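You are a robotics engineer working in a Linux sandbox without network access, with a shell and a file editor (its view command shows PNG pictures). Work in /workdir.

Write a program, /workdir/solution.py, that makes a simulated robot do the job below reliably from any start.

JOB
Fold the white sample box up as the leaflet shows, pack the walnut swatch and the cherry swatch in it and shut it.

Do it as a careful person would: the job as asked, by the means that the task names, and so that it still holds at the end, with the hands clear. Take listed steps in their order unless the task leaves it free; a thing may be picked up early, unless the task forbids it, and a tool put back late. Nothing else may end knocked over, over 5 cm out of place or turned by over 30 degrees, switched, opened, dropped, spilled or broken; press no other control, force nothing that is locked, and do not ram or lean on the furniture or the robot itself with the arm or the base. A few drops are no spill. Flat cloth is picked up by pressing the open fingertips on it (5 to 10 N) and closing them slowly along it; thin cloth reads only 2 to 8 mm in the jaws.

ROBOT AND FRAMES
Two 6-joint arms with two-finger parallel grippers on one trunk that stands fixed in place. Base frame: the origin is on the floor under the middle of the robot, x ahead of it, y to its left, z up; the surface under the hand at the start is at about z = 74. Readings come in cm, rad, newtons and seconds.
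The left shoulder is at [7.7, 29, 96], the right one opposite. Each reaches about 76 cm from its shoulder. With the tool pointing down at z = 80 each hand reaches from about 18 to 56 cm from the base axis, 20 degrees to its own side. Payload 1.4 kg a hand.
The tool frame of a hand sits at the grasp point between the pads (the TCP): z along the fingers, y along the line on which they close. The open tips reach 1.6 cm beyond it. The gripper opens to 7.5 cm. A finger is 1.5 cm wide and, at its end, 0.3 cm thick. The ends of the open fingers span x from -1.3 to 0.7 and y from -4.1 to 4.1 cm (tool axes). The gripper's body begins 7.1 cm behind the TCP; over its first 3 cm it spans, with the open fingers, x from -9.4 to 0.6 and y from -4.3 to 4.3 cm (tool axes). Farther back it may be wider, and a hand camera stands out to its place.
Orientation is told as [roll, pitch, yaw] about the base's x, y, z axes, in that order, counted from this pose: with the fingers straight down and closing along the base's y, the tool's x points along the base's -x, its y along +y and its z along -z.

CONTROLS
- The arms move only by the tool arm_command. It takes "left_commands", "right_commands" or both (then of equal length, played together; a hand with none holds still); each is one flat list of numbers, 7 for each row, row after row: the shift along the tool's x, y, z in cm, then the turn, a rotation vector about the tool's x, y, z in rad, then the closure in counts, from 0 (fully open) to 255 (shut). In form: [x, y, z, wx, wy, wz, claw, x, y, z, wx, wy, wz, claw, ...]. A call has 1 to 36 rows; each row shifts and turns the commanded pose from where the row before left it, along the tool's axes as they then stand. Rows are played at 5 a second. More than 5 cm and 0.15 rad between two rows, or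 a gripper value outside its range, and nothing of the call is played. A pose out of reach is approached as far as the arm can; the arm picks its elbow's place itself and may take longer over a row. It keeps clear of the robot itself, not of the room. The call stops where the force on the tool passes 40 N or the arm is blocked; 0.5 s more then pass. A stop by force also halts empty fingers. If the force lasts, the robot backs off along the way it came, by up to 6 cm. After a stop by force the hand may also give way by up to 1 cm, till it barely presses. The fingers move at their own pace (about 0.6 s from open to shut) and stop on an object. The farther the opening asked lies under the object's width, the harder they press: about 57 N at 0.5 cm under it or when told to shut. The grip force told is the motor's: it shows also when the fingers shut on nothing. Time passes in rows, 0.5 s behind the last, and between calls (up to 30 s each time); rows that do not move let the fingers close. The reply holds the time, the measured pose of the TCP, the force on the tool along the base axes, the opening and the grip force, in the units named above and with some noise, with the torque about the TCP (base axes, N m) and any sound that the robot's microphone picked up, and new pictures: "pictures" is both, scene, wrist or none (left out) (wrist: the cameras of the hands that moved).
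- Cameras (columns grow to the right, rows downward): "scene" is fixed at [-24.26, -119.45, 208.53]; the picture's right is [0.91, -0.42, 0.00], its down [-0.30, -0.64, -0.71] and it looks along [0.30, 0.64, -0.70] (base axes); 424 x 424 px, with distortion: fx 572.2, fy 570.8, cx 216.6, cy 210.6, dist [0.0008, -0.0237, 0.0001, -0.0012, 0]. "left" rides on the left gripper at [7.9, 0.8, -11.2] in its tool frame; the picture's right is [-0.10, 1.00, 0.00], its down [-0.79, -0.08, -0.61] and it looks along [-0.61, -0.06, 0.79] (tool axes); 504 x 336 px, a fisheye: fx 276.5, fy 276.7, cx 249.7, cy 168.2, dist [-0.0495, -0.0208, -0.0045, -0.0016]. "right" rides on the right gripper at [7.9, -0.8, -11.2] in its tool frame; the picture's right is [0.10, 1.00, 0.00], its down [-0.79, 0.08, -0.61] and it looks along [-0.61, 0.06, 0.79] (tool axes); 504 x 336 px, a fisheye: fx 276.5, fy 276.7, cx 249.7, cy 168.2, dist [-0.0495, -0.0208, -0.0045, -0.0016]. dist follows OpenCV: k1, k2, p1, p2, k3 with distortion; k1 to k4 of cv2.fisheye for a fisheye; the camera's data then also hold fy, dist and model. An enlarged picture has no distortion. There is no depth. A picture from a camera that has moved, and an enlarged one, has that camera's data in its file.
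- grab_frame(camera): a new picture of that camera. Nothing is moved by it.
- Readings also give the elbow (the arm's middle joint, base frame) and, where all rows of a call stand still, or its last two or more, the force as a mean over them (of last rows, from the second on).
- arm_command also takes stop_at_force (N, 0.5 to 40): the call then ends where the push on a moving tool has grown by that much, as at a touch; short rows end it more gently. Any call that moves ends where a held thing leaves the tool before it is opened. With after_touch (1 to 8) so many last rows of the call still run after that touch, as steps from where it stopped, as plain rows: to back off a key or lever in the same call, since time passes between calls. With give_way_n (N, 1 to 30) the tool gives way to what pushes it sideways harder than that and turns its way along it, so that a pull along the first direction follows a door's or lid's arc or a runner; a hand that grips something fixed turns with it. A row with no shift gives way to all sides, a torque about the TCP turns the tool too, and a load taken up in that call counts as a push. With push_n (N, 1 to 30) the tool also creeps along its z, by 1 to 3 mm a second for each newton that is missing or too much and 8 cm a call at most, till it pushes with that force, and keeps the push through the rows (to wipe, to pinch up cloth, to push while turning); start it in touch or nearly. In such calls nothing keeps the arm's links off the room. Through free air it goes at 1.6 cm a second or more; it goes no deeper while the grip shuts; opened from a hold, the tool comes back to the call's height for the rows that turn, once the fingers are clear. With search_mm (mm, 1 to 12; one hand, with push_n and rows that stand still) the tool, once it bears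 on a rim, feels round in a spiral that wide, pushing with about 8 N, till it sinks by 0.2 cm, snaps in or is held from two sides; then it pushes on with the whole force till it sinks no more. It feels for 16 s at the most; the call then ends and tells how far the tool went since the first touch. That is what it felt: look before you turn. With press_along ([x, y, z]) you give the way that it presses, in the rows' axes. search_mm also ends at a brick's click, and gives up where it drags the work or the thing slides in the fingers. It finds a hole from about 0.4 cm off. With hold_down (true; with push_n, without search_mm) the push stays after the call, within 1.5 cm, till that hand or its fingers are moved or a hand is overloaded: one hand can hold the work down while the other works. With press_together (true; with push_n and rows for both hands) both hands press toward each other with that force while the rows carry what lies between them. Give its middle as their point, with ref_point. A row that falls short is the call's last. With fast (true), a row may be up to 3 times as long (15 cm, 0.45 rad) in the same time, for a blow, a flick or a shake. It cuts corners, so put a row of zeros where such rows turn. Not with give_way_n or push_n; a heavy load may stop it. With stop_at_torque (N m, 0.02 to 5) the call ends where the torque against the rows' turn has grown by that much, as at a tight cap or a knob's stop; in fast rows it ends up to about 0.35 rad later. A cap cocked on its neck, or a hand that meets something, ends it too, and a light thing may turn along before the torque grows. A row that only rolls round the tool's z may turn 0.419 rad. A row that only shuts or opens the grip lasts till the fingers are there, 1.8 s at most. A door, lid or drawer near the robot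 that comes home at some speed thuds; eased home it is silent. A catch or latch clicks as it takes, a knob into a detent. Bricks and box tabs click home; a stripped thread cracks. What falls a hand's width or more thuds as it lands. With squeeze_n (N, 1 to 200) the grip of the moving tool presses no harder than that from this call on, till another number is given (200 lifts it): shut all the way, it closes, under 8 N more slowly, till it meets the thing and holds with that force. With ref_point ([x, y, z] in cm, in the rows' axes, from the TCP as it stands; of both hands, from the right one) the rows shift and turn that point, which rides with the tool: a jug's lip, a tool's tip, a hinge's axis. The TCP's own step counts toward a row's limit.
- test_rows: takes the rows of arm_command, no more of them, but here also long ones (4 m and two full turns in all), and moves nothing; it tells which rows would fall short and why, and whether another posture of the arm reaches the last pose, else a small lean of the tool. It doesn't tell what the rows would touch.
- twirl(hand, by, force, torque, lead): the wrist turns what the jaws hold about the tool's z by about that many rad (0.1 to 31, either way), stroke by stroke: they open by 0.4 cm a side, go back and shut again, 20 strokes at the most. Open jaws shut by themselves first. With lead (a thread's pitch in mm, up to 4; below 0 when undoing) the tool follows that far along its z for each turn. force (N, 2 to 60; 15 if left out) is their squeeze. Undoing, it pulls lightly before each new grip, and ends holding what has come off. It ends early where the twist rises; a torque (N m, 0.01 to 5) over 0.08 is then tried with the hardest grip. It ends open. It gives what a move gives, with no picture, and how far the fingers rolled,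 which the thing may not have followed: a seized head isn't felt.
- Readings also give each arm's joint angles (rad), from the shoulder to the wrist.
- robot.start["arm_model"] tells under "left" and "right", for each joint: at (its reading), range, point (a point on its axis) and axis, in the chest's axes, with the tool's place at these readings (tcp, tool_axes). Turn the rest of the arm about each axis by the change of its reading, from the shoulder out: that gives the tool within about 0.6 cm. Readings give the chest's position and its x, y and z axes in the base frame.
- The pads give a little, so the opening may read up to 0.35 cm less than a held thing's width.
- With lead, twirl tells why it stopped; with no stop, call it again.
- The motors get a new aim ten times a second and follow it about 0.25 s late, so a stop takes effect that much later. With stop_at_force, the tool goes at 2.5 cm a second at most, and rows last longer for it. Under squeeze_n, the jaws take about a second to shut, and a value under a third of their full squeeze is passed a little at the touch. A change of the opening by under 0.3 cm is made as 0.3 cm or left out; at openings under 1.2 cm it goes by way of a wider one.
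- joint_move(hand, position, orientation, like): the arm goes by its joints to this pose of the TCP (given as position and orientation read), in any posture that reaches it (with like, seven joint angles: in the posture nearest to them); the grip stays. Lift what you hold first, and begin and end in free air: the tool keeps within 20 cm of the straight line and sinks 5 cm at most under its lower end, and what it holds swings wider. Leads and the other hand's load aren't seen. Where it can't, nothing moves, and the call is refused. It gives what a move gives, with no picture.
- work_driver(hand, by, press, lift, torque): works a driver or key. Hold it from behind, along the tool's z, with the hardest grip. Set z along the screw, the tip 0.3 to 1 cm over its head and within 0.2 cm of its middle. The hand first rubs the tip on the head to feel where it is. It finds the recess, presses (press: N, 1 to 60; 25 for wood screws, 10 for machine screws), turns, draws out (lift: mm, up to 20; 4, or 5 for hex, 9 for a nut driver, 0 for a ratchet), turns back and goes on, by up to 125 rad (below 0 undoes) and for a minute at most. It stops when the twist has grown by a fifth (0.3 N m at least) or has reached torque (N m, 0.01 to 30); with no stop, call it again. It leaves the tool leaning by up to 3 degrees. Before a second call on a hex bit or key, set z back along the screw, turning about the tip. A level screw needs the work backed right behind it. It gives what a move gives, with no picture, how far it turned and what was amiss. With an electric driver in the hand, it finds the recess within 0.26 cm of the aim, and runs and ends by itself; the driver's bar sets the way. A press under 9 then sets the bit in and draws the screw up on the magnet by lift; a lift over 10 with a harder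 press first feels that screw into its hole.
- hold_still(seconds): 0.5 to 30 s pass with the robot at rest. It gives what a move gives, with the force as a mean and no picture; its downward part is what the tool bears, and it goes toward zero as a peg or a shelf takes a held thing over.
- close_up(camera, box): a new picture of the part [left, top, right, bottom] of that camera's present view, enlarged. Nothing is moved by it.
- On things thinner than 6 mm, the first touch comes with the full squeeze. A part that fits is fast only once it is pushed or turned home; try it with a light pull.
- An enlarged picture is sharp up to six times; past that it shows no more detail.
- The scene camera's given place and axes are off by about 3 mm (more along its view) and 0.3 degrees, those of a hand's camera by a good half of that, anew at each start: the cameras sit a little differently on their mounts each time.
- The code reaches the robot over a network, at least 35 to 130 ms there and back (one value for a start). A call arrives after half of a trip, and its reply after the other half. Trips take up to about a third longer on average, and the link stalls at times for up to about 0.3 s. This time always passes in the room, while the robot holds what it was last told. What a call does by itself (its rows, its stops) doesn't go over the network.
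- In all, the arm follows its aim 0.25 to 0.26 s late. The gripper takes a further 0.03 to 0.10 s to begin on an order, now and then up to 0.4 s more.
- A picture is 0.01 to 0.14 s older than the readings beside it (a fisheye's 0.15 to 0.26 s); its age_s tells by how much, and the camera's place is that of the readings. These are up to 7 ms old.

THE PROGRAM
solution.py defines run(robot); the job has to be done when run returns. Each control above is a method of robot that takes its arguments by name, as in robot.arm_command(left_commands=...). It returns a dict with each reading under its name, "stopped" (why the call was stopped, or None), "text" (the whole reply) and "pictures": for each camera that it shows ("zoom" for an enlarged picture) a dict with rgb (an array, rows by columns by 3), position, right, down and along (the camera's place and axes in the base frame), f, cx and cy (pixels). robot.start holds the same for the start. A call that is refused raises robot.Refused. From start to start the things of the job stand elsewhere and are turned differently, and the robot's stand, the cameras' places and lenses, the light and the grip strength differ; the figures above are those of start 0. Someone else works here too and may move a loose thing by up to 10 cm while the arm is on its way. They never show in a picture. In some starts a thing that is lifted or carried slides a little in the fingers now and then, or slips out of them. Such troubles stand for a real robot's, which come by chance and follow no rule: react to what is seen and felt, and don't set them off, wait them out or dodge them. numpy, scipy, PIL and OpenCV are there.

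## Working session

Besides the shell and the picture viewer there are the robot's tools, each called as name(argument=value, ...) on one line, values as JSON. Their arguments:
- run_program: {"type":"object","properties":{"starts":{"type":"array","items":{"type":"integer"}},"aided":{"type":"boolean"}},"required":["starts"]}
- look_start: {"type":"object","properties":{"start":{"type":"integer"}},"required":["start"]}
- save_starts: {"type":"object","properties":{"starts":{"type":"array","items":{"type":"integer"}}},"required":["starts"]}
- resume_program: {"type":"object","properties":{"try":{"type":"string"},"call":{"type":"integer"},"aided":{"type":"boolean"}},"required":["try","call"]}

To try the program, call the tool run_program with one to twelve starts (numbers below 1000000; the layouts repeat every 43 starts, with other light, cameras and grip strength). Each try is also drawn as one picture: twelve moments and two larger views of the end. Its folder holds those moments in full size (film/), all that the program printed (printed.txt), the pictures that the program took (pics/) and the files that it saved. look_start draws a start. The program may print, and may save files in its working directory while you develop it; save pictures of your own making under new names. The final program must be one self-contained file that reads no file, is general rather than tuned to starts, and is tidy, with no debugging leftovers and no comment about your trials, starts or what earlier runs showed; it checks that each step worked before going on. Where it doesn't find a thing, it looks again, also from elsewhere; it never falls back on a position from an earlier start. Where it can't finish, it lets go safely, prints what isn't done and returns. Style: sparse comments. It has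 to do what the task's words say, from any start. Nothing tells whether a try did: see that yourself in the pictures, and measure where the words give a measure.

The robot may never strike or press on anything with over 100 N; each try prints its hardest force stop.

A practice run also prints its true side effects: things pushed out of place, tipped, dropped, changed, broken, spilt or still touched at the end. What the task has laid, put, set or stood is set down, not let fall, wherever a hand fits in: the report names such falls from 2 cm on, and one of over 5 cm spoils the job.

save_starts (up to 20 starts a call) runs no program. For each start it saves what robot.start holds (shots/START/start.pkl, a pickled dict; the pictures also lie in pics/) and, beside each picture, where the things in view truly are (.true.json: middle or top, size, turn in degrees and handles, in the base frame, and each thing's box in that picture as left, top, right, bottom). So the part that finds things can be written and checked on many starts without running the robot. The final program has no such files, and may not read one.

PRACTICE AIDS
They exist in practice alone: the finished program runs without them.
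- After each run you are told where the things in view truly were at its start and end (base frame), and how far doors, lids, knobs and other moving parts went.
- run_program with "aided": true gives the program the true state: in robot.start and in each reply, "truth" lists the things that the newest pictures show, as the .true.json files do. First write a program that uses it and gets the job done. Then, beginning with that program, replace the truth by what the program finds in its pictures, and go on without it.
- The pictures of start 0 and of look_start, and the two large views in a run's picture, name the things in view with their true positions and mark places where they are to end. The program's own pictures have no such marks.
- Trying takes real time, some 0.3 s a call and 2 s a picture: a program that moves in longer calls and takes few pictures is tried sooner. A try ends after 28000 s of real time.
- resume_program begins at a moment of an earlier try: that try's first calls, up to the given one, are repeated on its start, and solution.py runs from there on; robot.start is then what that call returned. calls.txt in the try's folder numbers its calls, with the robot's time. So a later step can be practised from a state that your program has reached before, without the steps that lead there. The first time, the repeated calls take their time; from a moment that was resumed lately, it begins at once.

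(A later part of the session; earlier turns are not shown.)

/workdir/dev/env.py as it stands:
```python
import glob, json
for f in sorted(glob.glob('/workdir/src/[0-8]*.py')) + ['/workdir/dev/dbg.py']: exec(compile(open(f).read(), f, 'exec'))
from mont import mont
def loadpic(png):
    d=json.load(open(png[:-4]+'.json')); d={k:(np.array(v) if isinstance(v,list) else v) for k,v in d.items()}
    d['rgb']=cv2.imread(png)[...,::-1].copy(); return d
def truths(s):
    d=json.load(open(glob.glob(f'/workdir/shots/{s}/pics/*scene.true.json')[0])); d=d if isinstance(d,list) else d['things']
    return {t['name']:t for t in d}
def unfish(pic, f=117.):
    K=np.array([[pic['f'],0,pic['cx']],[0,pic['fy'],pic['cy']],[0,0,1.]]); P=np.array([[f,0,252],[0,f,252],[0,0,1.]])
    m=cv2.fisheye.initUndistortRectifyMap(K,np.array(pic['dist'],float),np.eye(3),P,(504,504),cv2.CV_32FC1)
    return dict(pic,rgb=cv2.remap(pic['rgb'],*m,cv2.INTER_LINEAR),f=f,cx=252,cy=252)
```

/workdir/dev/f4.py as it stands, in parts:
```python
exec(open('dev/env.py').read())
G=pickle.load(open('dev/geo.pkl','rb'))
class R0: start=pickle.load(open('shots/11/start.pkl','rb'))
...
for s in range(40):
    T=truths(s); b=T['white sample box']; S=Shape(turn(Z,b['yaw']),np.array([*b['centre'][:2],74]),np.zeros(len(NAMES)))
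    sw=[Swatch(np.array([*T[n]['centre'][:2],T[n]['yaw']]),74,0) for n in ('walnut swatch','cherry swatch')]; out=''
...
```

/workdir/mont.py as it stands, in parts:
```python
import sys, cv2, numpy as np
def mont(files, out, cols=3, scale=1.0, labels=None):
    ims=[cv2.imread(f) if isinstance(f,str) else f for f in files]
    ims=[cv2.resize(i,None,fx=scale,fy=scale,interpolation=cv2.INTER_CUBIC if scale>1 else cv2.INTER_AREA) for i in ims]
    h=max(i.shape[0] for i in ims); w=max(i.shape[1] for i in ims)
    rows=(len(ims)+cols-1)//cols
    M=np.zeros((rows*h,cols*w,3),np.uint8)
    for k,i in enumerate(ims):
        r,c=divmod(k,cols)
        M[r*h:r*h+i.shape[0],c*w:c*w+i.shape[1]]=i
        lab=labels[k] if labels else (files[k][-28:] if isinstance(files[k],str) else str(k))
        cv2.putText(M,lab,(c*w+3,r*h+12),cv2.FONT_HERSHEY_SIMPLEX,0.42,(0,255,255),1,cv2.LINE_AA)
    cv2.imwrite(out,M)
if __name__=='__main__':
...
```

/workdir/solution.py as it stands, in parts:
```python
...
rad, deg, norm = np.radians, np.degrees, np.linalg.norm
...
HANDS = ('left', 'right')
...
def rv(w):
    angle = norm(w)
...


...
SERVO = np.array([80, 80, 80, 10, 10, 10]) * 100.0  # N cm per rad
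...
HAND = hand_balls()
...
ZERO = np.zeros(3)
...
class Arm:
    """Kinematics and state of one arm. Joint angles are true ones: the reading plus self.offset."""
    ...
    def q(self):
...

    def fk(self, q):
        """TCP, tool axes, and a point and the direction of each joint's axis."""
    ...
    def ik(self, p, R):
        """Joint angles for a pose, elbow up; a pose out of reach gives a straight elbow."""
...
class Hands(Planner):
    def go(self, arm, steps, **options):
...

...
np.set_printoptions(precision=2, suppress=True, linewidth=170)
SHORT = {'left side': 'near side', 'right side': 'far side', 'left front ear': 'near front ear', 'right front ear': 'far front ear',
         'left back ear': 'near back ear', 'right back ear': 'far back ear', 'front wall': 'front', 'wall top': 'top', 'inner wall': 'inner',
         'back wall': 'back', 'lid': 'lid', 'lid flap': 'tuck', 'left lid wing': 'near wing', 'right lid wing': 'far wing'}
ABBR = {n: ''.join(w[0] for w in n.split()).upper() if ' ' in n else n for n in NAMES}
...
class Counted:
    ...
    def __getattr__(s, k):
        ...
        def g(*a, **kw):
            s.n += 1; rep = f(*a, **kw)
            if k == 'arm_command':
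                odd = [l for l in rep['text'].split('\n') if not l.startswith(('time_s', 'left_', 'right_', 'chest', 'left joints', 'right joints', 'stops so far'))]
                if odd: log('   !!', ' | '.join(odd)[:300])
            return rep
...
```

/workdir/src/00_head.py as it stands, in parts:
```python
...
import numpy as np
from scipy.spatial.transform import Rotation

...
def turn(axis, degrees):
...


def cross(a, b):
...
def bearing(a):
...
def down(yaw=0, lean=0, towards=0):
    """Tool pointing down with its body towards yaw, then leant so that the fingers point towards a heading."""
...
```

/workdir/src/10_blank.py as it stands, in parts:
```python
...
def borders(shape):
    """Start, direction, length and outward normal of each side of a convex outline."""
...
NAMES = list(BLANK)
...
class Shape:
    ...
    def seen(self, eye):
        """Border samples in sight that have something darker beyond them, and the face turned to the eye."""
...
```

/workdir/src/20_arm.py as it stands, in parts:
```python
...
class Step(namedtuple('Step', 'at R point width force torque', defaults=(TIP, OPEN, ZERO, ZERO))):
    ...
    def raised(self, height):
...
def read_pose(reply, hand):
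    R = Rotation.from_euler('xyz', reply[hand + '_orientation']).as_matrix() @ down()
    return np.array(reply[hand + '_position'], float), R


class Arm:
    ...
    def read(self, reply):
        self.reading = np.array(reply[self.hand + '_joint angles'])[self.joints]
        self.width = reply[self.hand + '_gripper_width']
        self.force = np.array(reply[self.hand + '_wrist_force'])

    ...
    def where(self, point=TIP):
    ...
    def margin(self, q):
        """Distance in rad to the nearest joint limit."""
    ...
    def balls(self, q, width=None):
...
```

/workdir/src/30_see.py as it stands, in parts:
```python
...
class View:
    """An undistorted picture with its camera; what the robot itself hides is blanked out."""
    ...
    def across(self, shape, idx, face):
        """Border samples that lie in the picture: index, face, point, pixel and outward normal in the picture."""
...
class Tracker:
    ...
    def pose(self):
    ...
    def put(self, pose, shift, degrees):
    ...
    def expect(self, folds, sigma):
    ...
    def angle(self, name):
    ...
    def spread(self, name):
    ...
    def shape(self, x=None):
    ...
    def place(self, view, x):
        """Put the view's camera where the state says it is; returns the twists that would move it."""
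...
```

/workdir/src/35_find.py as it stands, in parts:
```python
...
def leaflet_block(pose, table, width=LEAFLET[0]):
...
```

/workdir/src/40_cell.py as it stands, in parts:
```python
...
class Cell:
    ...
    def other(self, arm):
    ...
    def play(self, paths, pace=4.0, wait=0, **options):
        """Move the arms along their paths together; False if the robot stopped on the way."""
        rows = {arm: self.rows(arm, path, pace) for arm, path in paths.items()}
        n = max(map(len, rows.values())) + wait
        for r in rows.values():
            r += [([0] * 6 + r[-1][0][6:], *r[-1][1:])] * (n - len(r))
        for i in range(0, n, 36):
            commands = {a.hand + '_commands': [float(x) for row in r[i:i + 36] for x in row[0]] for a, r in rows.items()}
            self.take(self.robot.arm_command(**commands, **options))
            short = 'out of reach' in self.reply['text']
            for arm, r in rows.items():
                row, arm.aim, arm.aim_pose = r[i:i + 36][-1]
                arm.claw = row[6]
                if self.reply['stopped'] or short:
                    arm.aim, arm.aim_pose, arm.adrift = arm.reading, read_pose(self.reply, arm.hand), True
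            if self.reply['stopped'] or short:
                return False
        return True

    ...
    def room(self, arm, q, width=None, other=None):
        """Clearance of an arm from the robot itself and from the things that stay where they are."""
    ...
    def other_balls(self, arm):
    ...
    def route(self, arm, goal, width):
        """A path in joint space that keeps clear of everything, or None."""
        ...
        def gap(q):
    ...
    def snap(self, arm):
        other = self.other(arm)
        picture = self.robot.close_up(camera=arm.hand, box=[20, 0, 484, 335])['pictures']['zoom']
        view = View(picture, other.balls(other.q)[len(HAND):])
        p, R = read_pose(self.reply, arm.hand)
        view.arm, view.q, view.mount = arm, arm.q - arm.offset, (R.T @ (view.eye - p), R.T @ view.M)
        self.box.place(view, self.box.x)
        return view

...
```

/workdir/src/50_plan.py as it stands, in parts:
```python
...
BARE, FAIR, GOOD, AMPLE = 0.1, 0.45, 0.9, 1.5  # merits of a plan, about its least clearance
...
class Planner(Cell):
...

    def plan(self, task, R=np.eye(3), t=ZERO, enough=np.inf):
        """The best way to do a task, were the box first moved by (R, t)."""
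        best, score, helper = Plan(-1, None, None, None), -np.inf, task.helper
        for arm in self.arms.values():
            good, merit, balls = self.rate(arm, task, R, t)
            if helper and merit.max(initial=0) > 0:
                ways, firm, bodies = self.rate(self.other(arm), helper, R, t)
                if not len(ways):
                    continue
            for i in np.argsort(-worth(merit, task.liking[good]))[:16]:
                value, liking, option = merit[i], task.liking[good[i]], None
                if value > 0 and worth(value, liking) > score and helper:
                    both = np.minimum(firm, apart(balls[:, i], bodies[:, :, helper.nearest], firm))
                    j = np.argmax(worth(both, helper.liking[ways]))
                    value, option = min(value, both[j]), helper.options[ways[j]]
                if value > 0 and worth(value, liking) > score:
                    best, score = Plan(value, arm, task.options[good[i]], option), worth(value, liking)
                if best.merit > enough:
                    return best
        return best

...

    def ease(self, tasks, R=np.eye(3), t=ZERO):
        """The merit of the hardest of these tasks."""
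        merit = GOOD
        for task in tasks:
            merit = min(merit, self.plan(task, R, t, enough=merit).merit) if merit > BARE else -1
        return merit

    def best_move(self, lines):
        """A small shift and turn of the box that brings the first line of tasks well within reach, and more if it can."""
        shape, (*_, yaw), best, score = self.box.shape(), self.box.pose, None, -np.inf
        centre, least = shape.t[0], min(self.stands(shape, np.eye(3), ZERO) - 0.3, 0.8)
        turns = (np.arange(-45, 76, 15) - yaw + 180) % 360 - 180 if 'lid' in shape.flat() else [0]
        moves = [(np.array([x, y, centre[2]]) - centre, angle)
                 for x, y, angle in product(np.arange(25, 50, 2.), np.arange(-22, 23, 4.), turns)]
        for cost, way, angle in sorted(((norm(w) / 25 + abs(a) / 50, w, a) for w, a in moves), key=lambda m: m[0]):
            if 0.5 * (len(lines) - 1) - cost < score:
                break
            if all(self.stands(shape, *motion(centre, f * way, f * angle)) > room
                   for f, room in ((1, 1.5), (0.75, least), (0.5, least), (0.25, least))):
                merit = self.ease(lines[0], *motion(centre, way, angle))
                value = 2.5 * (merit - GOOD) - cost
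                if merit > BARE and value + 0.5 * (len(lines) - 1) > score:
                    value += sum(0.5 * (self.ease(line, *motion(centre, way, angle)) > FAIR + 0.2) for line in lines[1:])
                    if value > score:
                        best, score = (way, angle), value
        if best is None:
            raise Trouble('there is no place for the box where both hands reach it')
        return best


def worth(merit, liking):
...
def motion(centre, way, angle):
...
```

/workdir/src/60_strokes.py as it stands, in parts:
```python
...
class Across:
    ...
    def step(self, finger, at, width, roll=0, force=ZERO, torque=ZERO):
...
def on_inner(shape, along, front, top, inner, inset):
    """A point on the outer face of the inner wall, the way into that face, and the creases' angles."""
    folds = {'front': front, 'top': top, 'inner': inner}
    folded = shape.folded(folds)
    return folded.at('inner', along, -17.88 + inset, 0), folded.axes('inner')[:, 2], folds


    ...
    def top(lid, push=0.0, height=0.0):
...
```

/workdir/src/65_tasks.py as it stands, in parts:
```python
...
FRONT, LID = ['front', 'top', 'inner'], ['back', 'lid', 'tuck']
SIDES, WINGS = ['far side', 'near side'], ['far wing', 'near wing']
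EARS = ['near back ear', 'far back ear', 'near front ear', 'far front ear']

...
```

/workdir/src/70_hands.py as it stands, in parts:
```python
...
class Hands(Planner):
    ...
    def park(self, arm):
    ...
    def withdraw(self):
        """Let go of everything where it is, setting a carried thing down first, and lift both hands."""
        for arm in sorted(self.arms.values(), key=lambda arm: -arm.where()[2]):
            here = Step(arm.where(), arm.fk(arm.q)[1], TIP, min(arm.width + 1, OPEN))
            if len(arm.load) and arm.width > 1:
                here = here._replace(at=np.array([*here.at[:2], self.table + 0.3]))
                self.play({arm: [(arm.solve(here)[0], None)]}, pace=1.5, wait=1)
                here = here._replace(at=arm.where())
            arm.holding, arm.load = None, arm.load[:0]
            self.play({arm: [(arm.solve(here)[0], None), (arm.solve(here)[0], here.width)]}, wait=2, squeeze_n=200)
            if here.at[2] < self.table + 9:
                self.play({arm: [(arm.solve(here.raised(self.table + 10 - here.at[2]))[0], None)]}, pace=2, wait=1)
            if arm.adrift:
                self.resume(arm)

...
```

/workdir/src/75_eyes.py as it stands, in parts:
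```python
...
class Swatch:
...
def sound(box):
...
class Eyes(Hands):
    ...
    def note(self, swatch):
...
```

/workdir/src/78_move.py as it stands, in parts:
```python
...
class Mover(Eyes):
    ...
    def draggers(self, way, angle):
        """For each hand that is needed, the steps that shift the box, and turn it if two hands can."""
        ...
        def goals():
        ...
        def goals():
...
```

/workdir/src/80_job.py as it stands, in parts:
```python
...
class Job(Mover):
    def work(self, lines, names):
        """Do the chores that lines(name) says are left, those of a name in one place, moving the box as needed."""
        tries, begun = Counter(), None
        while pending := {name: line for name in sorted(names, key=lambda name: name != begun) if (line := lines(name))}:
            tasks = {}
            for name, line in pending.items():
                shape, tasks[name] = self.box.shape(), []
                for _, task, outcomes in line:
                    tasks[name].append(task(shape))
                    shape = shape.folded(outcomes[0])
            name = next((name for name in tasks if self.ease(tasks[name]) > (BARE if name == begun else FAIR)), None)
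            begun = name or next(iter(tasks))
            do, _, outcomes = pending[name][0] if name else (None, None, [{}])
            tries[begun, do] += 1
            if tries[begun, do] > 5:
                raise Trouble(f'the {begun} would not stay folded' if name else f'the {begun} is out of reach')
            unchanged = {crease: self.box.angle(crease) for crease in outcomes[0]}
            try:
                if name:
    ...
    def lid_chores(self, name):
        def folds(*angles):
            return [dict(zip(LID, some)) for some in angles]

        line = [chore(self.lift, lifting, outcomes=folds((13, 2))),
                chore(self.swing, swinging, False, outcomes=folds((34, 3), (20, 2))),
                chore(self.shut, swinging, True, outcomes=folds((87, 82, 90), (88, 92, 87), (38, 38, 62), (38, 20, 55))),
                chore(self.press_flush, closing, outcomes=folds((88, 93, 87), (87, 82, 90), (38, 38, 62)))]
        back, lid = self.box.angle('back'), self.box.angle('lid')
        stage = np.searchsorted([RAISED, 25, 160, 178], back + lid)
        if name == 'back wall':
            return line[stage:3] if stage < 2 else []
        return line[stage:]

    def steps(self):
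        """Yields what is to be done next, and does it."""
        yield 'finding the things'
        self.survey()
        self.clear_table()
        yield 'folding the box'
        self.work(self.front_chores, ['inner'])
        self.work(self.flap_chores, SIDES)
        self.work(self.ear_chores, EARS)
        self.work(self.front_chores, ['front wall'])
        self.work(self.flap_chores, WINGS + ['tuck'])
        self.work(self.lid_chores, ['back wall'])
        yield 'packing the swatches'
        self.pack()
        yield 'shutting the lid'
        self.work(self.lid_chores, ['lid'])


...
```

```bash
cd /workdir && cat > dev/dbg.py <<'EOF'
import pickle, os, sys, time, io
np.set_printoptions(precision=2, suppress=True, linewidth=170)
SHORT = {'left side': 'near side', 'right side': 'far side', 'left front ear': 'near front ear', 'right front ear': 'far front ear',
         'left back ear': 'near back ear', 'right back ear': 'far back ear', 'front wall': 'front', 'wall top': 'top', 'inner wall': 'inner',
         'back wall': 'back', 'lid': 'lid', 'lid flap': 'tuck', 'left lid wing': 'near wing', 'right lid wing': 'far wing'}
ABBR = {n: ''.join(w[0] for w in n.split()).upper() if ' ' in n else n for n in NAMES}
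def truth(rep): return {t['name'].replace('white sample box ', ''): t for t in rep.get('truth', [])}
def true_angles(rep): return {SHORT[n]: t['now'] for n, t in truth(rep).items() if n in SHORT}
def log(*a):
    with open('log.txt', 'a') as f: print(*a, file=f)
class Counted:
    def __init__(s, robot, n=0): s.r = robot; s.n = n; s.start = robot.start; s.Refused = robot.Refused
    def __getattr__(s, k):
        f = getattr(s.r, k)
        def g(*a, **kw):
            s.n += 1
            try: rep = f(*a, **kw)
            except s.Refused as e: log('   !! #%d REFUSED' % s.n, k, str(e)[:200]); raise
            if k != 'close_up':
                odd = [l for l in rep['text'].split('\n') if not l.startswith(('time_s', 'left_', 'right_', 'chest', 'left joints', 'right joints', 'stops so far'))]
                if odd: log('   !! #%d' % s.n, k, ' | '.join(odd)[:300])
            return rep
        return g
class Pk(pickle.Pickler):
    def persistent_id(s, o):
        if isinstance(o, type) and globals().get(o.__name__) is o and o.__name__ not in ('Counter', 'Rotation'): return o.__name__
        if isinstance(o, Counted): return 'ROBOT'
class Un(pickle.Unpickler):
    def persistent_load(s, n): return globals().get(n)
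def dumps(o): b = io.BytesIO(); Pk(b).dump(o); return b.getvalue()
def load_all(path):
    out = []
    with open(path, 'rb') as f:
        while f.peek(1): out.append(Un(f).load())
    return out
def local(c, p): s = c.box.shape(); return s.R[0].T @ (p - s.t[0])
def draw(view, box):
    box.place(view, box.x); im = view.rgb[..., ::-1].copy(); shape = box.shape()
    idx, face, P, uv, n = view.across(shape, *shape.seen(view.eye)); good = dict(zip(*box.matched)) if hasattr(box, 'matched') else {}
    for i, p in zip(idx, uv): cv2.circle(im, tuple(int(v * 16) for v in p), 14, (0, 200, 0) if good.get(i) else (0, 0, 255) if i in good else (255, 0, 0), -1, cv2.LINE_AA, 4)
    return im
def revive(rec):
    """A view from a dumped record."""
    v = View(dict(rec['pic'], rgb=cv2.imdecode(rec['png'], 1)), rec['balls']); v.arm, v.q, v.mount = rec['arm'], rec['q'], rec['mount']; return v
class Dev(Job):
    verbose = 1; T = {}; dump = True
    def take(c, reply):
        Job.take(c, reply); c.T = c.T | true_angles(reply)
    def snap(c, arm):
        view = Job.snap(c, arm); o = c.other(arm); p, R = read_pose(c.reply, arm.hand); M = R @ view.mount[1]
        view.rec = dict(n=c.robot.n, png=cv2.imencode('.png', view.rgb)[1], arm=deepcopy(arm), q=view.q, mount=view.mount, balls=o.balls(o.q)[len(HAND):], box=deepcopy(c.box), truth=truth(c.reply), T=c.T,
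                        pic=dict(f=view.f, cx=view.centre[0], cy=view.centre[1], position=p + R @ view.mount[0], right=M[:, 0], down=M[:, 1], along=M[:, 2]))
        return view
    def save(c, view, **more):
        if c.dump:
            with open('looks.pkl', 'ab') as f: f.write(dumps(view.rec | more))
    def err(c, box):
        t = truth(c.reply).get('white sample box')
        if not t: return '(%.1f %.1f %.0f)' % tuple(box.pose) + ' '.join('%s=%.0f' % (ABBR[k], box.angle(k)) for k in NAMES if abs(box.angle(k)) > 3 and not 86 < box.angle(k) < 94)
        e = box.pose - [*t['centre'][:2], t['yaw']]
        return 'err(%.1f %.1f %.0f) ' % (e[0], e[1], (e[2] + 180) % 360 - 180) + ' '.join('%s=%.0f/%.0f' % (ABBR[k], box.angle(k), v) for k, v in c.T.items() if abs(box.angle(k) - v) > 3)
    def trace_look(c, view, box, guesses):
        c.save(view, guesses=guesses, got=box); name = next(iter(guesses[0]), None)
        log('  #%d look %s %d/%d%s' % (c.robot.n, view.arm.hand[0], box.found, box.missed, '' if sound(box) else ' UNSOUND'), c.err(box), name and '[%s %.0f+-%.1f]' % (ABBR[name], box.angle(name), box.spread(name)) or '')
    def trace_survey(c, views, pose, merit):
        for v in views: c.save(v, survey=True)
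        log('survey', c.box.pose, c.err(c.box), 'z %.2f' % c.table, 'leaflet', pose, '%.2f' % merit, 'table', c.top[0].min(0), c.top[0].max(0), [deg(a.offset).round(1) for a in c.arms.values()])
        for k, t in truth(c.robot.start).items():
            if 'swatch' in k or 'leaflet' in k: log('   true', k, t['centre'], t['yaw'])
    def trace_spot(c, view, pose, merit):
        ts = [t for k, t in truth(c.reply).items() if 'swatch' in k]; t = min(ts, key=lambda t: norm(t['centre'][:2] - pose[:2]), default=None)
        log('  #%d spot' % view.rec['n'], pose, '%.2f' % merit, t and (t['name'][:3], t['centre'], t['yaw'], t['tilt']))
    def trace_move(c, goal): log('#%d MOVE' % c.robot.n, c.box.pose, '->', goal)
    def trace_trouble(c, e): log('#%d TROUBLE' % c.robot.n, repr(e), c.state())
    def trace_plan(c, name, do, plan):
        log('#%d %s %s: %s %s merit %.2f help %s' % (c.robot.n, do.__name__.upper(), name, plan.arm.hand, plan.option, plan.merit, plan.help))
    def state(c):
        t = truth(c.reply).get('white sample box')
        return 't=%.0f ' % c.reply['time_s'] + ' '.join('%s=%.0f' % (ABBR[k], c.T[k]) for k in NAMES if k in c.T and abs(c.T[k]) > 1.5) + ' ' + str(t and (*t['centre'], t['yaw'], t['tilt']))
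    def trace_done(c):
        log('#%d = %s' % (c.robot.n, c.state()), '| est', c.err(c.box))
        if c.dump:
            os.makedirs('st', exist_ok=True); open('st/%d.pkl' % c.robot.n, 'wb').write(dumps({k: v for k, v in c.__dict__.items() if k != 'view'} | {'n': c.robot.n}))
    def trace(c, arm, step, lag):
        if not c.verbose: return
        B = c.box.shape().R[0]; _, _, pts, ax = arm.fk(arm.q); at = arm.where(step.point); W = np.array([70, 130, 100, 10, 10, 10]); t = truth(c.reply).get('white sample box')
        F = np.linalg.lstsq(cross(ax, at - pts) / W[:, None], (arm.aim - arm.reading) * SERVO / W, rcond=None)[0]
        ch = {k: v for k, v in c.T.items() if abs(v - c.__dict__.setdefault('shown', {}).get(k, 0)) > 1}; c.shown.update(ch)
        log('      #%d %s at %s lag %s F %s ff %s w%.1f' % (c.robot.n, arm.hand[0], local(c, at).round(1), (lag @ B).round(1), (F @ B).round(0), (step.force @ B).round(0), arm.width), ' '.join('%s=%.0f' % (ABBR[k], v) for k, v in ch.items()), t and (*t['centre'][:2], t['yaw']))
    def carry(c, swatch, goals):
        log('#%d CARRY' % c.robot.n, swatch.pose, 'shade %.2f' % swatch.shade, '->', goals[0][0] if goals else None); out = Job.carry(c, swatch, goals); log('   to', out); return out
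    def nudge(c, swatch): log('   NUDGE'); return Job.nudge(c, swatch)
    def find_swatches(c, *a, **k): Job.find_swatches(c, *a, **k); c.trace_done()
    def slide(c, way, angle): log('  #%d slide' % c.robot.n, way, '%.0f' % angle); return Job.slide(c, way, angle)
    def stages(c):
        w = lambda lines, names: lambda: c.work(lines, names)
        return dict(survey=c.survey, clear=c.clear_table, inner=w(c.front_chores, ['inner']), sides=w(c.flap_chores, SIDES), ears=w(c.ear_chores, EARS), front=w(c.front_chores, ['front wall']),
                    wings=w(c.flap_chores, WINGS + ['tuck']), back=w(c.lid_chores, ['back wall']), pack=c.pack, lid=w(c.lid_chores, ['lid']))
def restore(path, robot=None, cls=None):
    d = load_all(path)[0]; c = (cls or Dev).__new__(cls or Dev); c.__dict__.update(d); c.view = None
    if robot: c.robot = Counted(robot, d['n']); c.take(robot.start)
    return c
def drive(c, first='survey', last='lid'):
    S = c.stages(); names = list(S); t0 = time.time()
    try:
        for k in names[names.index(first):names.index(last) + 1]: log('== %s (real %.0f s, cpu %.0f s)' % (k, time.time() - t0, time.process_time())); S[k]()
        log('FINISHED', c.state()); print('finished')
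    except (Trouble, c.robot.Refused) as e:
        log('GAVE UP in', k, repr(e), c.state()); print('gave up in', k, e); c.withdraw()
    for arm in c.arms.values(): c.park(arm)
    log('END', c.state())
EOF
cat > dev/full.py <<'EOF'
def run(robot): drive(Dev(Counted(robot)))
EOF
cat > dev/dry.py <<'EOF'
# kinematic dry run with perfect sight:  python3 - START... < dev/dry.py   (logs in /tmp/dry/START/log.txt)
exec(open('dev/env.py').read())
GEO = pickle.load(open('dev/geo.pkl', 'rb'))
class Fake:
    class Refused(Exception): pass
    def __init__(s, n):
        s.start = pickle.load(open(f'/workdir/shots/{n}/start.pkl', 'rb')); s.arms = {h: Arm(s.start, h) for h in HANDS}
        s.rep = dict(s.start); s.pose = {h: a.aim_pose for h, a in s.arms.items()}; s.q = {h: a.aim for h, a in s.arms.items()}; s.floor = {h: 0 for h in HANDS}
    def arm_command(s, **k):
        s.rep = dict(s.rep, stopped=None, text='')
        for h, a in s.arms.items():
            rows = np.reshape(k.get(h + '_commands', []), (-1, 7)); p, R = s.pose[h]
            assert len(rows) <= 36
            if len(rows) and 'squeeze_n' in k: s.floor[h] = 4.65 * (k['squeeze_n'] == 30)
            for r in rows:
                assert norm(r[:3]) <= 5 and norm(r[3:6]) <= 0.15 and 0 <= r[6] <= 255, r
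                p, R = p + R @ r[:3], R @ rv(r[3:6]); s.q[h] = a.ik(p, R)
                if a.margin(s.q[h]) < -0.002: s.rep['text'] = 'LIMIT %s %s' % (h, s.q[h].round(2))
                s.rep[h + '_gripper_width'] = max(s.floor[h], 7.5 * (1 - r[6] / 255))
            s.pose[h] = p, R; j = np.zeros(7); j[a.joints] = s.q[h]
            s.rep[h + '_joint angles'] = j; s.rep[h + '_position'] = p; s.rep[h + '_orientation'] = Rotation.from_matrix(R @ down()).as_euler('xyz')
        s.rep['time_s'] += 0.5 + 0.2 * max(len(v) for key, v in k.items() if 'commands' in key) / 7
        s.rep['text'] = s.rep['text'] or 'time_s'
        return s.rep
    def joint_move(s, **k): return s.rep
class Dry(Dev):
    verbose = 0; dump = False
    def survey(c):
        T = truths(c.n0); t = T['white sample box']; g = GEO[c.n0]; c.box.put([*t['centre'][:2], t['yaw']], 0.3, 1)
        c.things['leaflet'] = leaflet_block(g['leaflet'] if c.n0 != 28 else [62, 12, 0], 74)
        sw = [t for k, t in T.items() if 'swatch' in k]; right = min([-42] + [t['centre'][1] - 8 for t in sw])
        c.top = borders([(g['near'], right), (90, right), (90, 60), (g['near'], 60)])
        for t in sw: c.note(Swatch(np.array([*t['centre'][:2], t['yaw']], float), 74, 'cherry' in t['name']))
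        assert len(sw) == 2
    def follow(c, strokes, gain=0.7, pace=2.5): Dev.follow(c, strokes, 0, pace)
    def settle(c, *a): pass
    def look(c, arm, *guesses, reach=13):
        box = deepcopy(c.box); box.expect(guesses[0] if guesses else {}, 1); box.found, box.missed = 200, 0; c.box = box; return box
    def spot(c, view, pose, reach, floor): return Swatch(np.array(pose, float), floor, c.last.shade)
    def forget(c, s): c.last = s; Dev.forget(c, s)
    def find_swatches(c, views=(), first=()):
        if len(c.swatches) < 2: c.note(Swatch(np.array([*first[0], c.last.pose[2]]), 74, c.last.shade))
    def lock(c, task, plan): Dev.lock(c, task, plan); c.clicks = 2
    def slide(c, way, angle):
        before = c.box.pose; draggers = c.draggers; got = []
        c.draggers = lambda *a: got.append(draggers(*a)) or got[0]
        try: arm = Dev.slide(c, way, angle)
        finally: del c.draggers
        b = np.array([s[0].at for s in got[0].values()]); a = np.array([s[-1].at for s in got[0].values()]); w = (bearing(a[-1] - a[0]) - bearing(b[-1] - b[0]) + 180) % 360 - 180
        c.box.put([*(a.mean(0) + turn(Z, w) @ ([*before[:2], 74] - b.mean(0)))[:2], before[2] + w], 0.3, 1); log('     ', len(b), 'hands ->', c.box.pose); return arm
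for n in map(int, sys.argv[1:]):
    os.makedirs(f'/tmp/dry/{n}', exist_ok=True); os.chdir(f'/tmp/dry/{n}'); open('log.txt', 'w').close(); t0 = time.time()
    c = Dry(Counted(Fake(n))); c.n0 = n; print(n, end=' ')
    try: drive(c)
    except Trouble as e: print('park', e)
    L = open('log.txt').read()
    print('   sim %.0f s, real %.0f s;' % (c.reply['time_s'], time.time() - t0), *['%s %d' % (k, L.count(k)) for k in ('MOVE', 'slide', 'CARRY', 'NUDGE', 'TROUBLE', 'LIMIT')], flush=True)
EOF
cat > lg.sh <<'EOF'
# sh lg.sh [RUN] : log without the step traces
cat ${1:-$(ls -d runs/* | tail -1)}/log.txt | grep -v '^      #' | sed -E "s/, 74.[12]//; s/ (FS|FFE|FBE|NS|NFE|NBE|front|top|inner)=(8[6-9]|9[0-2])( |$)/ /g;s/ (FS|FFE|FBE|NS|NFE|NBE|front|top|inner)=(8[6-9]|9[0-2])( |$)/ /g" | cut -c1-220
EOF
export OMP_NUM_THREADS=1 OPENBLAS_NUM_THREADS=1; timeout 550 python3 - 11 < dev/dry.py; sh lg.sh /tmp/dry/11 | grep -v "^#[0-9]* ="
```

```text
11 gave up in pack no free way for the right arm
   sim 539 s, real 112 s; MOVE 4 slide 4 CARRY 8 NUDGE 0 TROUBLE 0 LIMIT 0
== survey (real 0 s, cpu 1 s)
== clear (real 0 s, cpu 1 s)
#0 CARRY [ 37.3 -25.7 -38. ] shade 0.00 -> [ 50 -37   0]
   to [ 50 -37]
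#11 CARRY [ 58.8 -20.7  63. ] shade 1.00 -> [ 36 -37   0]
   to [ 36 -37]
== inner (real 1 s, cpu 2 s)
#21 PINCH_UP inner: left ('inner', -2.4, -1, 0) merit 0.76 help None
== sides (real 1 s, cpu 2 s)
#28 MOVE [41.9 12.7 -3. ] -> [39. 10. 15.]
  #28 slide [-2.9 -2.7  0. ] 18
      2 hands -> [39. 10. 15.]
#37 PINCH_UP far side: left ('far side', 5.5, 1, -14) merit 1.21 help None
#44 CARRY_OVER far side: left ('far side', 180, 5.5, 1, 28, (12, 12)) merit 1.40 help (('base', np.float64(-5.0), -6), 25, 7.5, 120, 28, 120)
#67 PINCH_UP near side: left ('near side', -5.5, -1, 0) merit 1.50 help None
#74 CARRY_OVER near side: right ('near side', 180, -5.5, 1, 28, (0, 0)) merit 0.71 help (('base', np.float64(5.0), 6), 25, 7.5, 0, 14, 0)
== ears (real 21 s, cpu 18 s)
#97 TURN_EAR far back ear: left ('far back ear', -1, 25) merit 1.50 help (('base', -4, np.float64(-6.0)), 16, 7.5, 300, -14, 300)
#115 TURN_EAR near front ear: right ('near front ear', -1, 18) merit 1.50 help (('base', 4, np.float64(10.0)), 16, 7.5, 330, 0, 330)
#133 MOVE [39. 10. 15.] -> [39. 10. -0.]
  #133 slide [0. 0. 0.] -15
      2 hands -> [39. 10. -0.]
#142 TURN_EAR near back ear: left ('near back ear', 1, 15) merit 1.16 help (('base', 0, np.float64(-10.0)), 16, 7.5, 300, -14, 300)
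#160 TURN_EAR far front ear: right ('far front ear', -1, 25) merit 1.50 help (('base', -4, np.float64(10.0)), 16, 7.5, 0, 0, 0)
== front (real 31 s, cpu 27 s)
#178 CARRY_OVER front wall: right (0, -1, 0) merit 0.61 help (('base', 0, 5.5), 25, 0.0, 45, 20, -90)
#195 ROLL_OVER front wall: right (0, -1, 0) merit 0.99 help (('base', 0, 5.5), 25, 0.0, 270, 35, -90)
#213 LOCK front wall: left (0, -1, 0) merit 1.50 help None
== wings (real 33 s, cpu 29 s)
#227 MOVE [39. 10. -0.] -> [39. -2. 15.]
  #227 slide [  0. -12.   0.] 15
      2 hands -> [39. -2. 15.]
#238 PINCH_UP far wing: left ('far wing', 21, 1, -14) merit 1.35 help None
#245 CARRY_OVER far wing: left ('far wing', 180, 24.5, -1, -14, (12, 32)) merit 1.50 help (('lid', np.float64(-5.0), 17), 20, 7.5, 60, 14, 60)
#268 PINCH_UP tuck: left ('tuck', -5.5, 1, -14) merit 0.55 help None
#275 CARRY_OVER tuck: left ('tuck', 108, 3, 1, 0, (12, 32)) merit 1.46 help (('lid', -4.5, 16), 20, 7.5, 120, 28, 120)
#293 MOVE [39. -2. 15.] -> [ 37. -10. -15.]
  #293 slide [-2. -8.  0.] -30
      2 hands -> [ 37. -10. -15.]
#304 PINCH_UP near wing: left ('near wing', 19.3, 1, 0) merit 0.98 help None
#311 CARRY_OVER near wing: left ('near wing', 180, 24.5, 1, 0, (12, 32)) merit 1.32 help (('lid', np.float64(1.5), 17), 20, 7.5, 150, 28, 150)
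== back (real 104 s, cpu 94 s)
#333 LIFT back wall: left ('near wing', -1, 0) merit 1.50 help (('base', 0, -2), 14, 0.0, 45, 20, 55)
#346 SWING back wall: left (-3, -90, 55, False) merit 1.19 help (('base', 0, -2), 14, 0.0, 90, 35, 90)
== pack (real 108 s, cpu 97 s)
GAVE UP in pack Trouble('no free way for the right arm') t=532  None
END t=539  None
```

```bash
cd /workdir && export OMP_NUM_THREADS=1 OPENBLAS_NUM_THREADS=1; python3 - <<'EOF'
s=open('dev/dry.py').read()
s=s.replace("verbose = 0; dump = False","verbose = 0; dump = True\n    def route(c, arm, goal, width):\n        t = time.time(); p = Dev.route(c, arm, goal, width)\n        if p is None or time.time() - t > 2: log('   ROUTE', p and len(p), '%.1f s' % (time.time() - t)); open('route.pkl', 'wb').write(dumps((c, arm, goal, width)))\n        return p")
open('dev/dry.py','w').write(s)
EOF
cat > dev/dryfrom.py <<'EOF'
# python3 - START CALL STAGE < dev/dryfrom.py
exec(open('dev/dry.py').read().split('for n in map')[0])
n = int(sys.argv[1]); os.chdir(f'/tmp/dry/{n}'); open('log.txt', 'w').close(); c = restore(f'st/{sys.argv[2]}.pkl', None, Dry)
f = Fake(n); f.rep = c.reply; f.pose = {h: a.aim_pose for h, a in c.arms.items()}; c.robot = Counted(f, c.n); drive(c, sys.argv[3])
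EOF
timeout 550 python3 - 11 < dev/dry.py; python3 - <<'EOF'
exec(open('dev/dry.py').read().split('for n in map')[0])
c,arm,goal,width=load_all('/tmp/dry/11/route.pkl')[0]
S=c.box.shape(); o=c.other_balls(arm)
for nm,q in (('start',arm.q),('goal',goal)):
    b=arm.balls(q,width); print(nm,arm.hand,q,local(c,arm.fk(q)[0]),arm.margin(q),c.room(arm,q,width,o),S.gap(b),width)
p,R=arm.fk(arm.q)[:2]
for h in (1,2,4,6,8,14):
    q=arm.ik(p+h*Z,R); print(h,arm.margin(q),c.room(arm,q,width,o),c.room(arm,q,width),S.gap(arm.balls(q,width)),S.gap(arm.balls(q,arm.width)),4*norm(q-arm.q))
EOF
```

```text
11 gave up in pack no free way for the right arm
   sim 539 s, real 110 s; MOVE 4 slide 4 CARRY 8 NUDGE 0 TROUBLE 0 LIMIT 0
start right [ 0.35  0.36  2.55 -0.15  1.08 -0.87] [-3.83 -6.77  1.25] 0.5055954677412253 4.191649351389458 -0.6814794751092025 7.5
goal right [ 0.47  0.06  2.09  0.55  1.29 -0.52] [-0.71 -2.6  16.76] 0.9687121106911651 12.266114044600428 10.8770865157183 7.5
1 0.511215273833844 4.8146632365206266 4.8146632365206266 -0.6912316394577253 -0.6916051024178131 0.2714989219848037
2 0.5188067911632235 5.501283549078136 5.501283549078136 -0.6912316394092755 -0.691605102369517 0.5403284866891137
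4 0.539762666763171 6.035154885945463 6.035154885945463 -0.26544711624851824 -0.26542759581623343 1.0685521350510911
6 0.5680724077623225 6.037149410266775 6.037149410266775 1.086163568144093 1.086715281813642 1.5800518107747412
8 0.6032647359322971 6.338776622259454 6.338776622259454 2.8065175298376475 2.807494013897673 2.0716603936387994
14 0.7453450123954268 8.863308320547228 8.863308320547228 8.675210527911762 8.676332087330861 3.424077862057159
```

```bash
cd /workdir && export OMP_NUM_THREADS=1 OPENBLAS_NUM_THREADS=1; tail -12 /tmp/dry/11/log.txt | cut -c1-250; ls /tmp/dry/11/st | sort -n | tail -4; python3 - <<'EOF'
exec(open('dev/dry.py').read().split('for n in map')[0])
for f in sorted(glob.glob('/tmp/dry/11/st/*.pkl'),key=lambda f:int(f.split('/')[-1][:-4]))[-5:]:
    c=restore(f,None,Dry); print(f,c.box.pose,[(h,local(c,a.where()).round(1),round(a.width,1),a.claw) for h,a in c.arms.items()])
EOF
```

```text
#311 = t=461  None | est (37.0 -10.0 -15)tuck=53 NW=14
#311 CARRY_OVER near wing: left ('near wing', 180, 24.5, 1, 0, (12, 32)) merit 1.32 help (('lid', np.float64(1.5), 17), 20, 7.5, 150, 28, 150)
#333 = t=485  None | est (37.0 -10.0 -15)tuck=53
== back (real 102 s, cpu 94 s)
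#333 LIFT back wall: left ('near wing', -1, 0) merit 1.50 help (('base', 0, -2), 14, 0.0, 45, 20, 55)
#346 = t=508  None | est (37.0 -10.0 -15)back=13 tuck=53
#346 SWING back wall: left (-3, -90, 55, False) merit 1.19 help (('base', 0, -2), 14, 0.0, 90, 35, 90)
#360 = t=530  None | est (37.0 -10.0 -15)back=34 lid=3 tuck=53
== pack (real 106 s, cpu 97 s)
   ROUTE None 3.8 s
GAVE UP in pack Trouble('no free way for the right arm') t=532  None
END t=539  None
311.pkl
333.pkl
346.pkl
360.pkl
/tmp/dry/11/st/304.pkl [ 37. -10. -15.] [('left', array([-3.1, 23. ,  1.7]), 0.0, 255), ('right', array([ 2.8, -6.8,  1. ]), 0.0, 255)]
/tmp/dry/11/st/311.pkl [ 37. -10. -15.] [('left', array([-20.8,  23.1,   4.5]), np.float64(7.5), 0), ('right', array([  0.4, -33. ,  15.4]), 0.0, 255)]
/tmp/dry/11/st/333.pkl [ 37. -10. -15.] [('left', array([-9.6, 24.5,  7.6]), np.float64(3.6), 133), ('right', array([-0.6, 12.2, -4.8]), np.float64(7.5), 0)]
/tmp/dry/11/st/346.pkl [ 37. -10. -15.] [('left', array([-9.1, 18.7, 11. ]), np.float64(3.5), 136), ('right', array([-2.8, -5.1,  0.3]), 0.0, 255)]
/tmp/dry/11/st/360.pkl [ 37. -10. -15.] [('left', array([-3. , 26.9, 13.5]), 0.0, 255), ('right', array([-3.8, -6. , -0.2]), 0.0, 255)]
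```

```bash
cd /workdir && export OMP_NUM_THREADS=1 OPENBLAS_NUM_THREADS=1; cat > dev/sub.py <<'EOF'
def sub(path, old, new, n=1):
    path = '/workdir/' + path; s = open(path).read(); assert s.count(old) == n, (path, old, s.count(old)); open(path, 'w').write(s.replace(old, new))
EOF
python3 - <<'EOF'
exec(open('dev/sub.py').read())
sub('src/50_plan.py','''    def ease(self, tasks, R=np.eye(3), t=ZERO):
        """The merit of the hardest of these tasks."""
        merit = GOOD
        for task in tasks:
            merit = min(merit, self.plan(task, R, t, enough=merit).merit) if merit > BARE else -1
        return merit
''','''    def ease(self, tasks, least, R=np.eye(3), t=ZERO, enough=GOOD):
        """The merit of the hardest of these tasks, or 0 if it is below least."""
        for task in tasks:
            enough = min(enough, self.plan(task, R, t, least, enough).merit)
            if enough < least:
                return 0
        return enough
''')
sub('src/50_plan.py','''                merit = self.ease(lines[0], *motion(centre, way, angle))
                value = 2.5 * (merit - GOOD) - cost
                if merit > BARE and value + 0.5 * (len(lines) - 1) > score:
                    value += sum(0.5 * (self.ease(line, *motion(centre, way, angle)) > FAIR + 0.2) for line in lines[1:])
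                    if value > score:
                        best, score = (way, angle), value
''','''                R, t = motion(centre, way, angle)
                if merit := self.ease(lines[0], max(BARE, GOOD + (score + cost - bonus) / 2.5), R, t):
                    value = 2.5 * (merit - GOOD) - cost + 0.5 * any(self.ease(line, 0.7, R, t, 0.7) for line in lines[1:])
                    if value > score:
                        best, score = (way, angle), value
''')
sub('src/50_plan.py',"if 0.5 * (len(lines) - 1) - cost < score:","if bonus - cost < score:")
sub('src/50_plan.py',"        turns = (np.arange(-45, 76","        bonus = 0.5 * (len(lines) > 1)\n        turns = (np.arange(-45, 76")
sub('src/50_plan.py',"def plan(self, task, R=np.eye(3), t=ZERO, enough=np.inf):","def plan(self, task, R=np.eye(3), t=ZERO, least=0, enough=np.inf):")
sub('src/50_plan.py',"if helper and merit.max(initial=0) > 0:","if helper and merit.max(initial=0) > least:")
sub('src/50_plan.py',"if value > 0 and worth(value, liking) > score and helper:","if value > least and worth(value, liking) > score and helper:")
sub('src/50_plan.py',"if value > 0 and worth(value, liking) > score:","if value > least and worth(value, liking) > score:")
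sub('src/80_job.py',"if self.ease(tasks[name]) > (BARE if name == begun else FAIR)), None)","if self.ease(tasks[name], BARE if name == begun else FAIR)), None)")
sub('dev/dry.py',"    def settle(c, *a): pass","""    def settle(c, *a): pass
    def let_go(c, *arms):
        for a in arms:
            if a.holding: c.go(a, [(getattr(a, 'dragged', None) or a.holding).raised(0)]); a.dragged = None
        Dev.let_go(c, *arms)""")
sub('dev/dry.py',"def follow(c, strokes, gain=0.7, pace=2.5): Dev.follow(c, strokes, 0, pace)","""def follow(c, strokes, gain=0.7, pace=2.5):
        Dev.follow(c, strokes, 0, pace)
        for a, s in strokes.items(): a.dragged = s[-1] if a.holding else None""")
sub('dev/dry.py',"('MOVE', 'slide', 'CARRY', ","('MOVE', 'slide', 'CARRY [', ")
EOF
(timeout 560 python3 - 11 0 2 4 6 8 10 12 14 < dev/dry.py > /tmp/dry/a.txt 2>&1 &  timeout 560 python3 - 1 3 5 7 9 13 15 17 19 < dev/dry.py > /tmp/dry/b.txt 2>&1; wait); cat /tmp/dry/a.txt /tmp/dry/b.txt
```

```text
11 finished
   sim 634 s, real 99 s; MOVE 4 slide 4 CARRY [ 4 NUDGE 0 TROUBLE 0 LIMIT 0
0 finished
   sim 652 s, real 146 s; MOVE 6 slide 6 CARRY [ 5 NUDGE 1 TROUBLE 1 LIMIT 0
2 finished
   sim 624 s, real 107 s; MOVE 4 slide 4 CARRY [ 4 NUDGE 0 TROUBLE 0 LIMIT 0
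4 finished
   sim 627 s, real 138 s; MOVE 5 slide 5 CARRY [ 4 NUDGE 0 TROUBLE 0 LIMIT 0
1 finished
   sim 626 s, real 136 s; MOVE 4 slide 4 CARRY [ 4 NUDGE 0 TROUBLE 0 LIMIT 0
3 finished
   sim 651 s, real 117 s; MOVE 5 slide 5 CARRY [ 4 NUDGE 0 TROUBLE 0 LIMIT 0
5 finished
   sim 658 s, real 122 s; MOVE 6 slide 6 CARRY [ 4 NUDGE 0 TROUBLE 0 LIMIT 0
7 finished
   sim 640 s, real 111 s; MOVE 4 slide 4 CARRY [ 4 NUDGE 0 TROUBLE 1 LIMIT 0
9 Traceback (most recent call last):
  File "<stdin>", line 64, in <module>
  File "/workdir/dev/dbg.py", line 106, in drive
    for k in names[names.index(first):names.index(last) + 1]: log('== %s (real %.0f s, cpu %.0f s)' % (k, time.time() - t0, time.process_time())); S[k]()
                                                                                                                                                   ~~~~^^
  File "/workdir/src/78_move.py", line 158, in clear_table
    self.deliver(lambda swatch: swatch_border(swatch.pose, 0)[:, 1].max() < -26, goals)
    ~~~~~~~~~~~~^^^^^^^^^^^^^^^^^^^^^^^^^^^^^^^^^^^^^^^^^^^^^^^^^^^^^^^^^^^^^^^^^^^^^^^
  File "/workdir/src/78_move.py", line 143, in deliver
    place = self.carry(swatch, goals())
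  File "/workdir/dev/dbg.py", line 91, in carry
    log('#%d CARRY' % c.robot.n, swatch.pose, 'shade %.2f' % swatch.shade, '->', goals[0][0] if goals else None); out = Job.carry(c, swatch, goals); log('   to', out); return out
                                                                                                                        ~~~~~~~~~^^^^^^^^^^^^^^^^^^
  File "/workdir/src/78_move.py", line 100, in carry
    task = carrying(shape, swatch, goals)
  File "/workdir/src/65_tasks.py", line 90, in carrying
    return Task(shape, carry, product([swatch], goals, (0, 180), (0, 180), (0, -2.5, 2.5), leans), liking=liking)
  File "/workdir/src/50_plan.py", line 37, in __init__
    shapes = {k: shape.folded(folds) for k, (_, folds) in enumerate(strokes[0]) if folds is not None}
                                                                    ~~~~~~~^^^
IndexError: list index out of range
```

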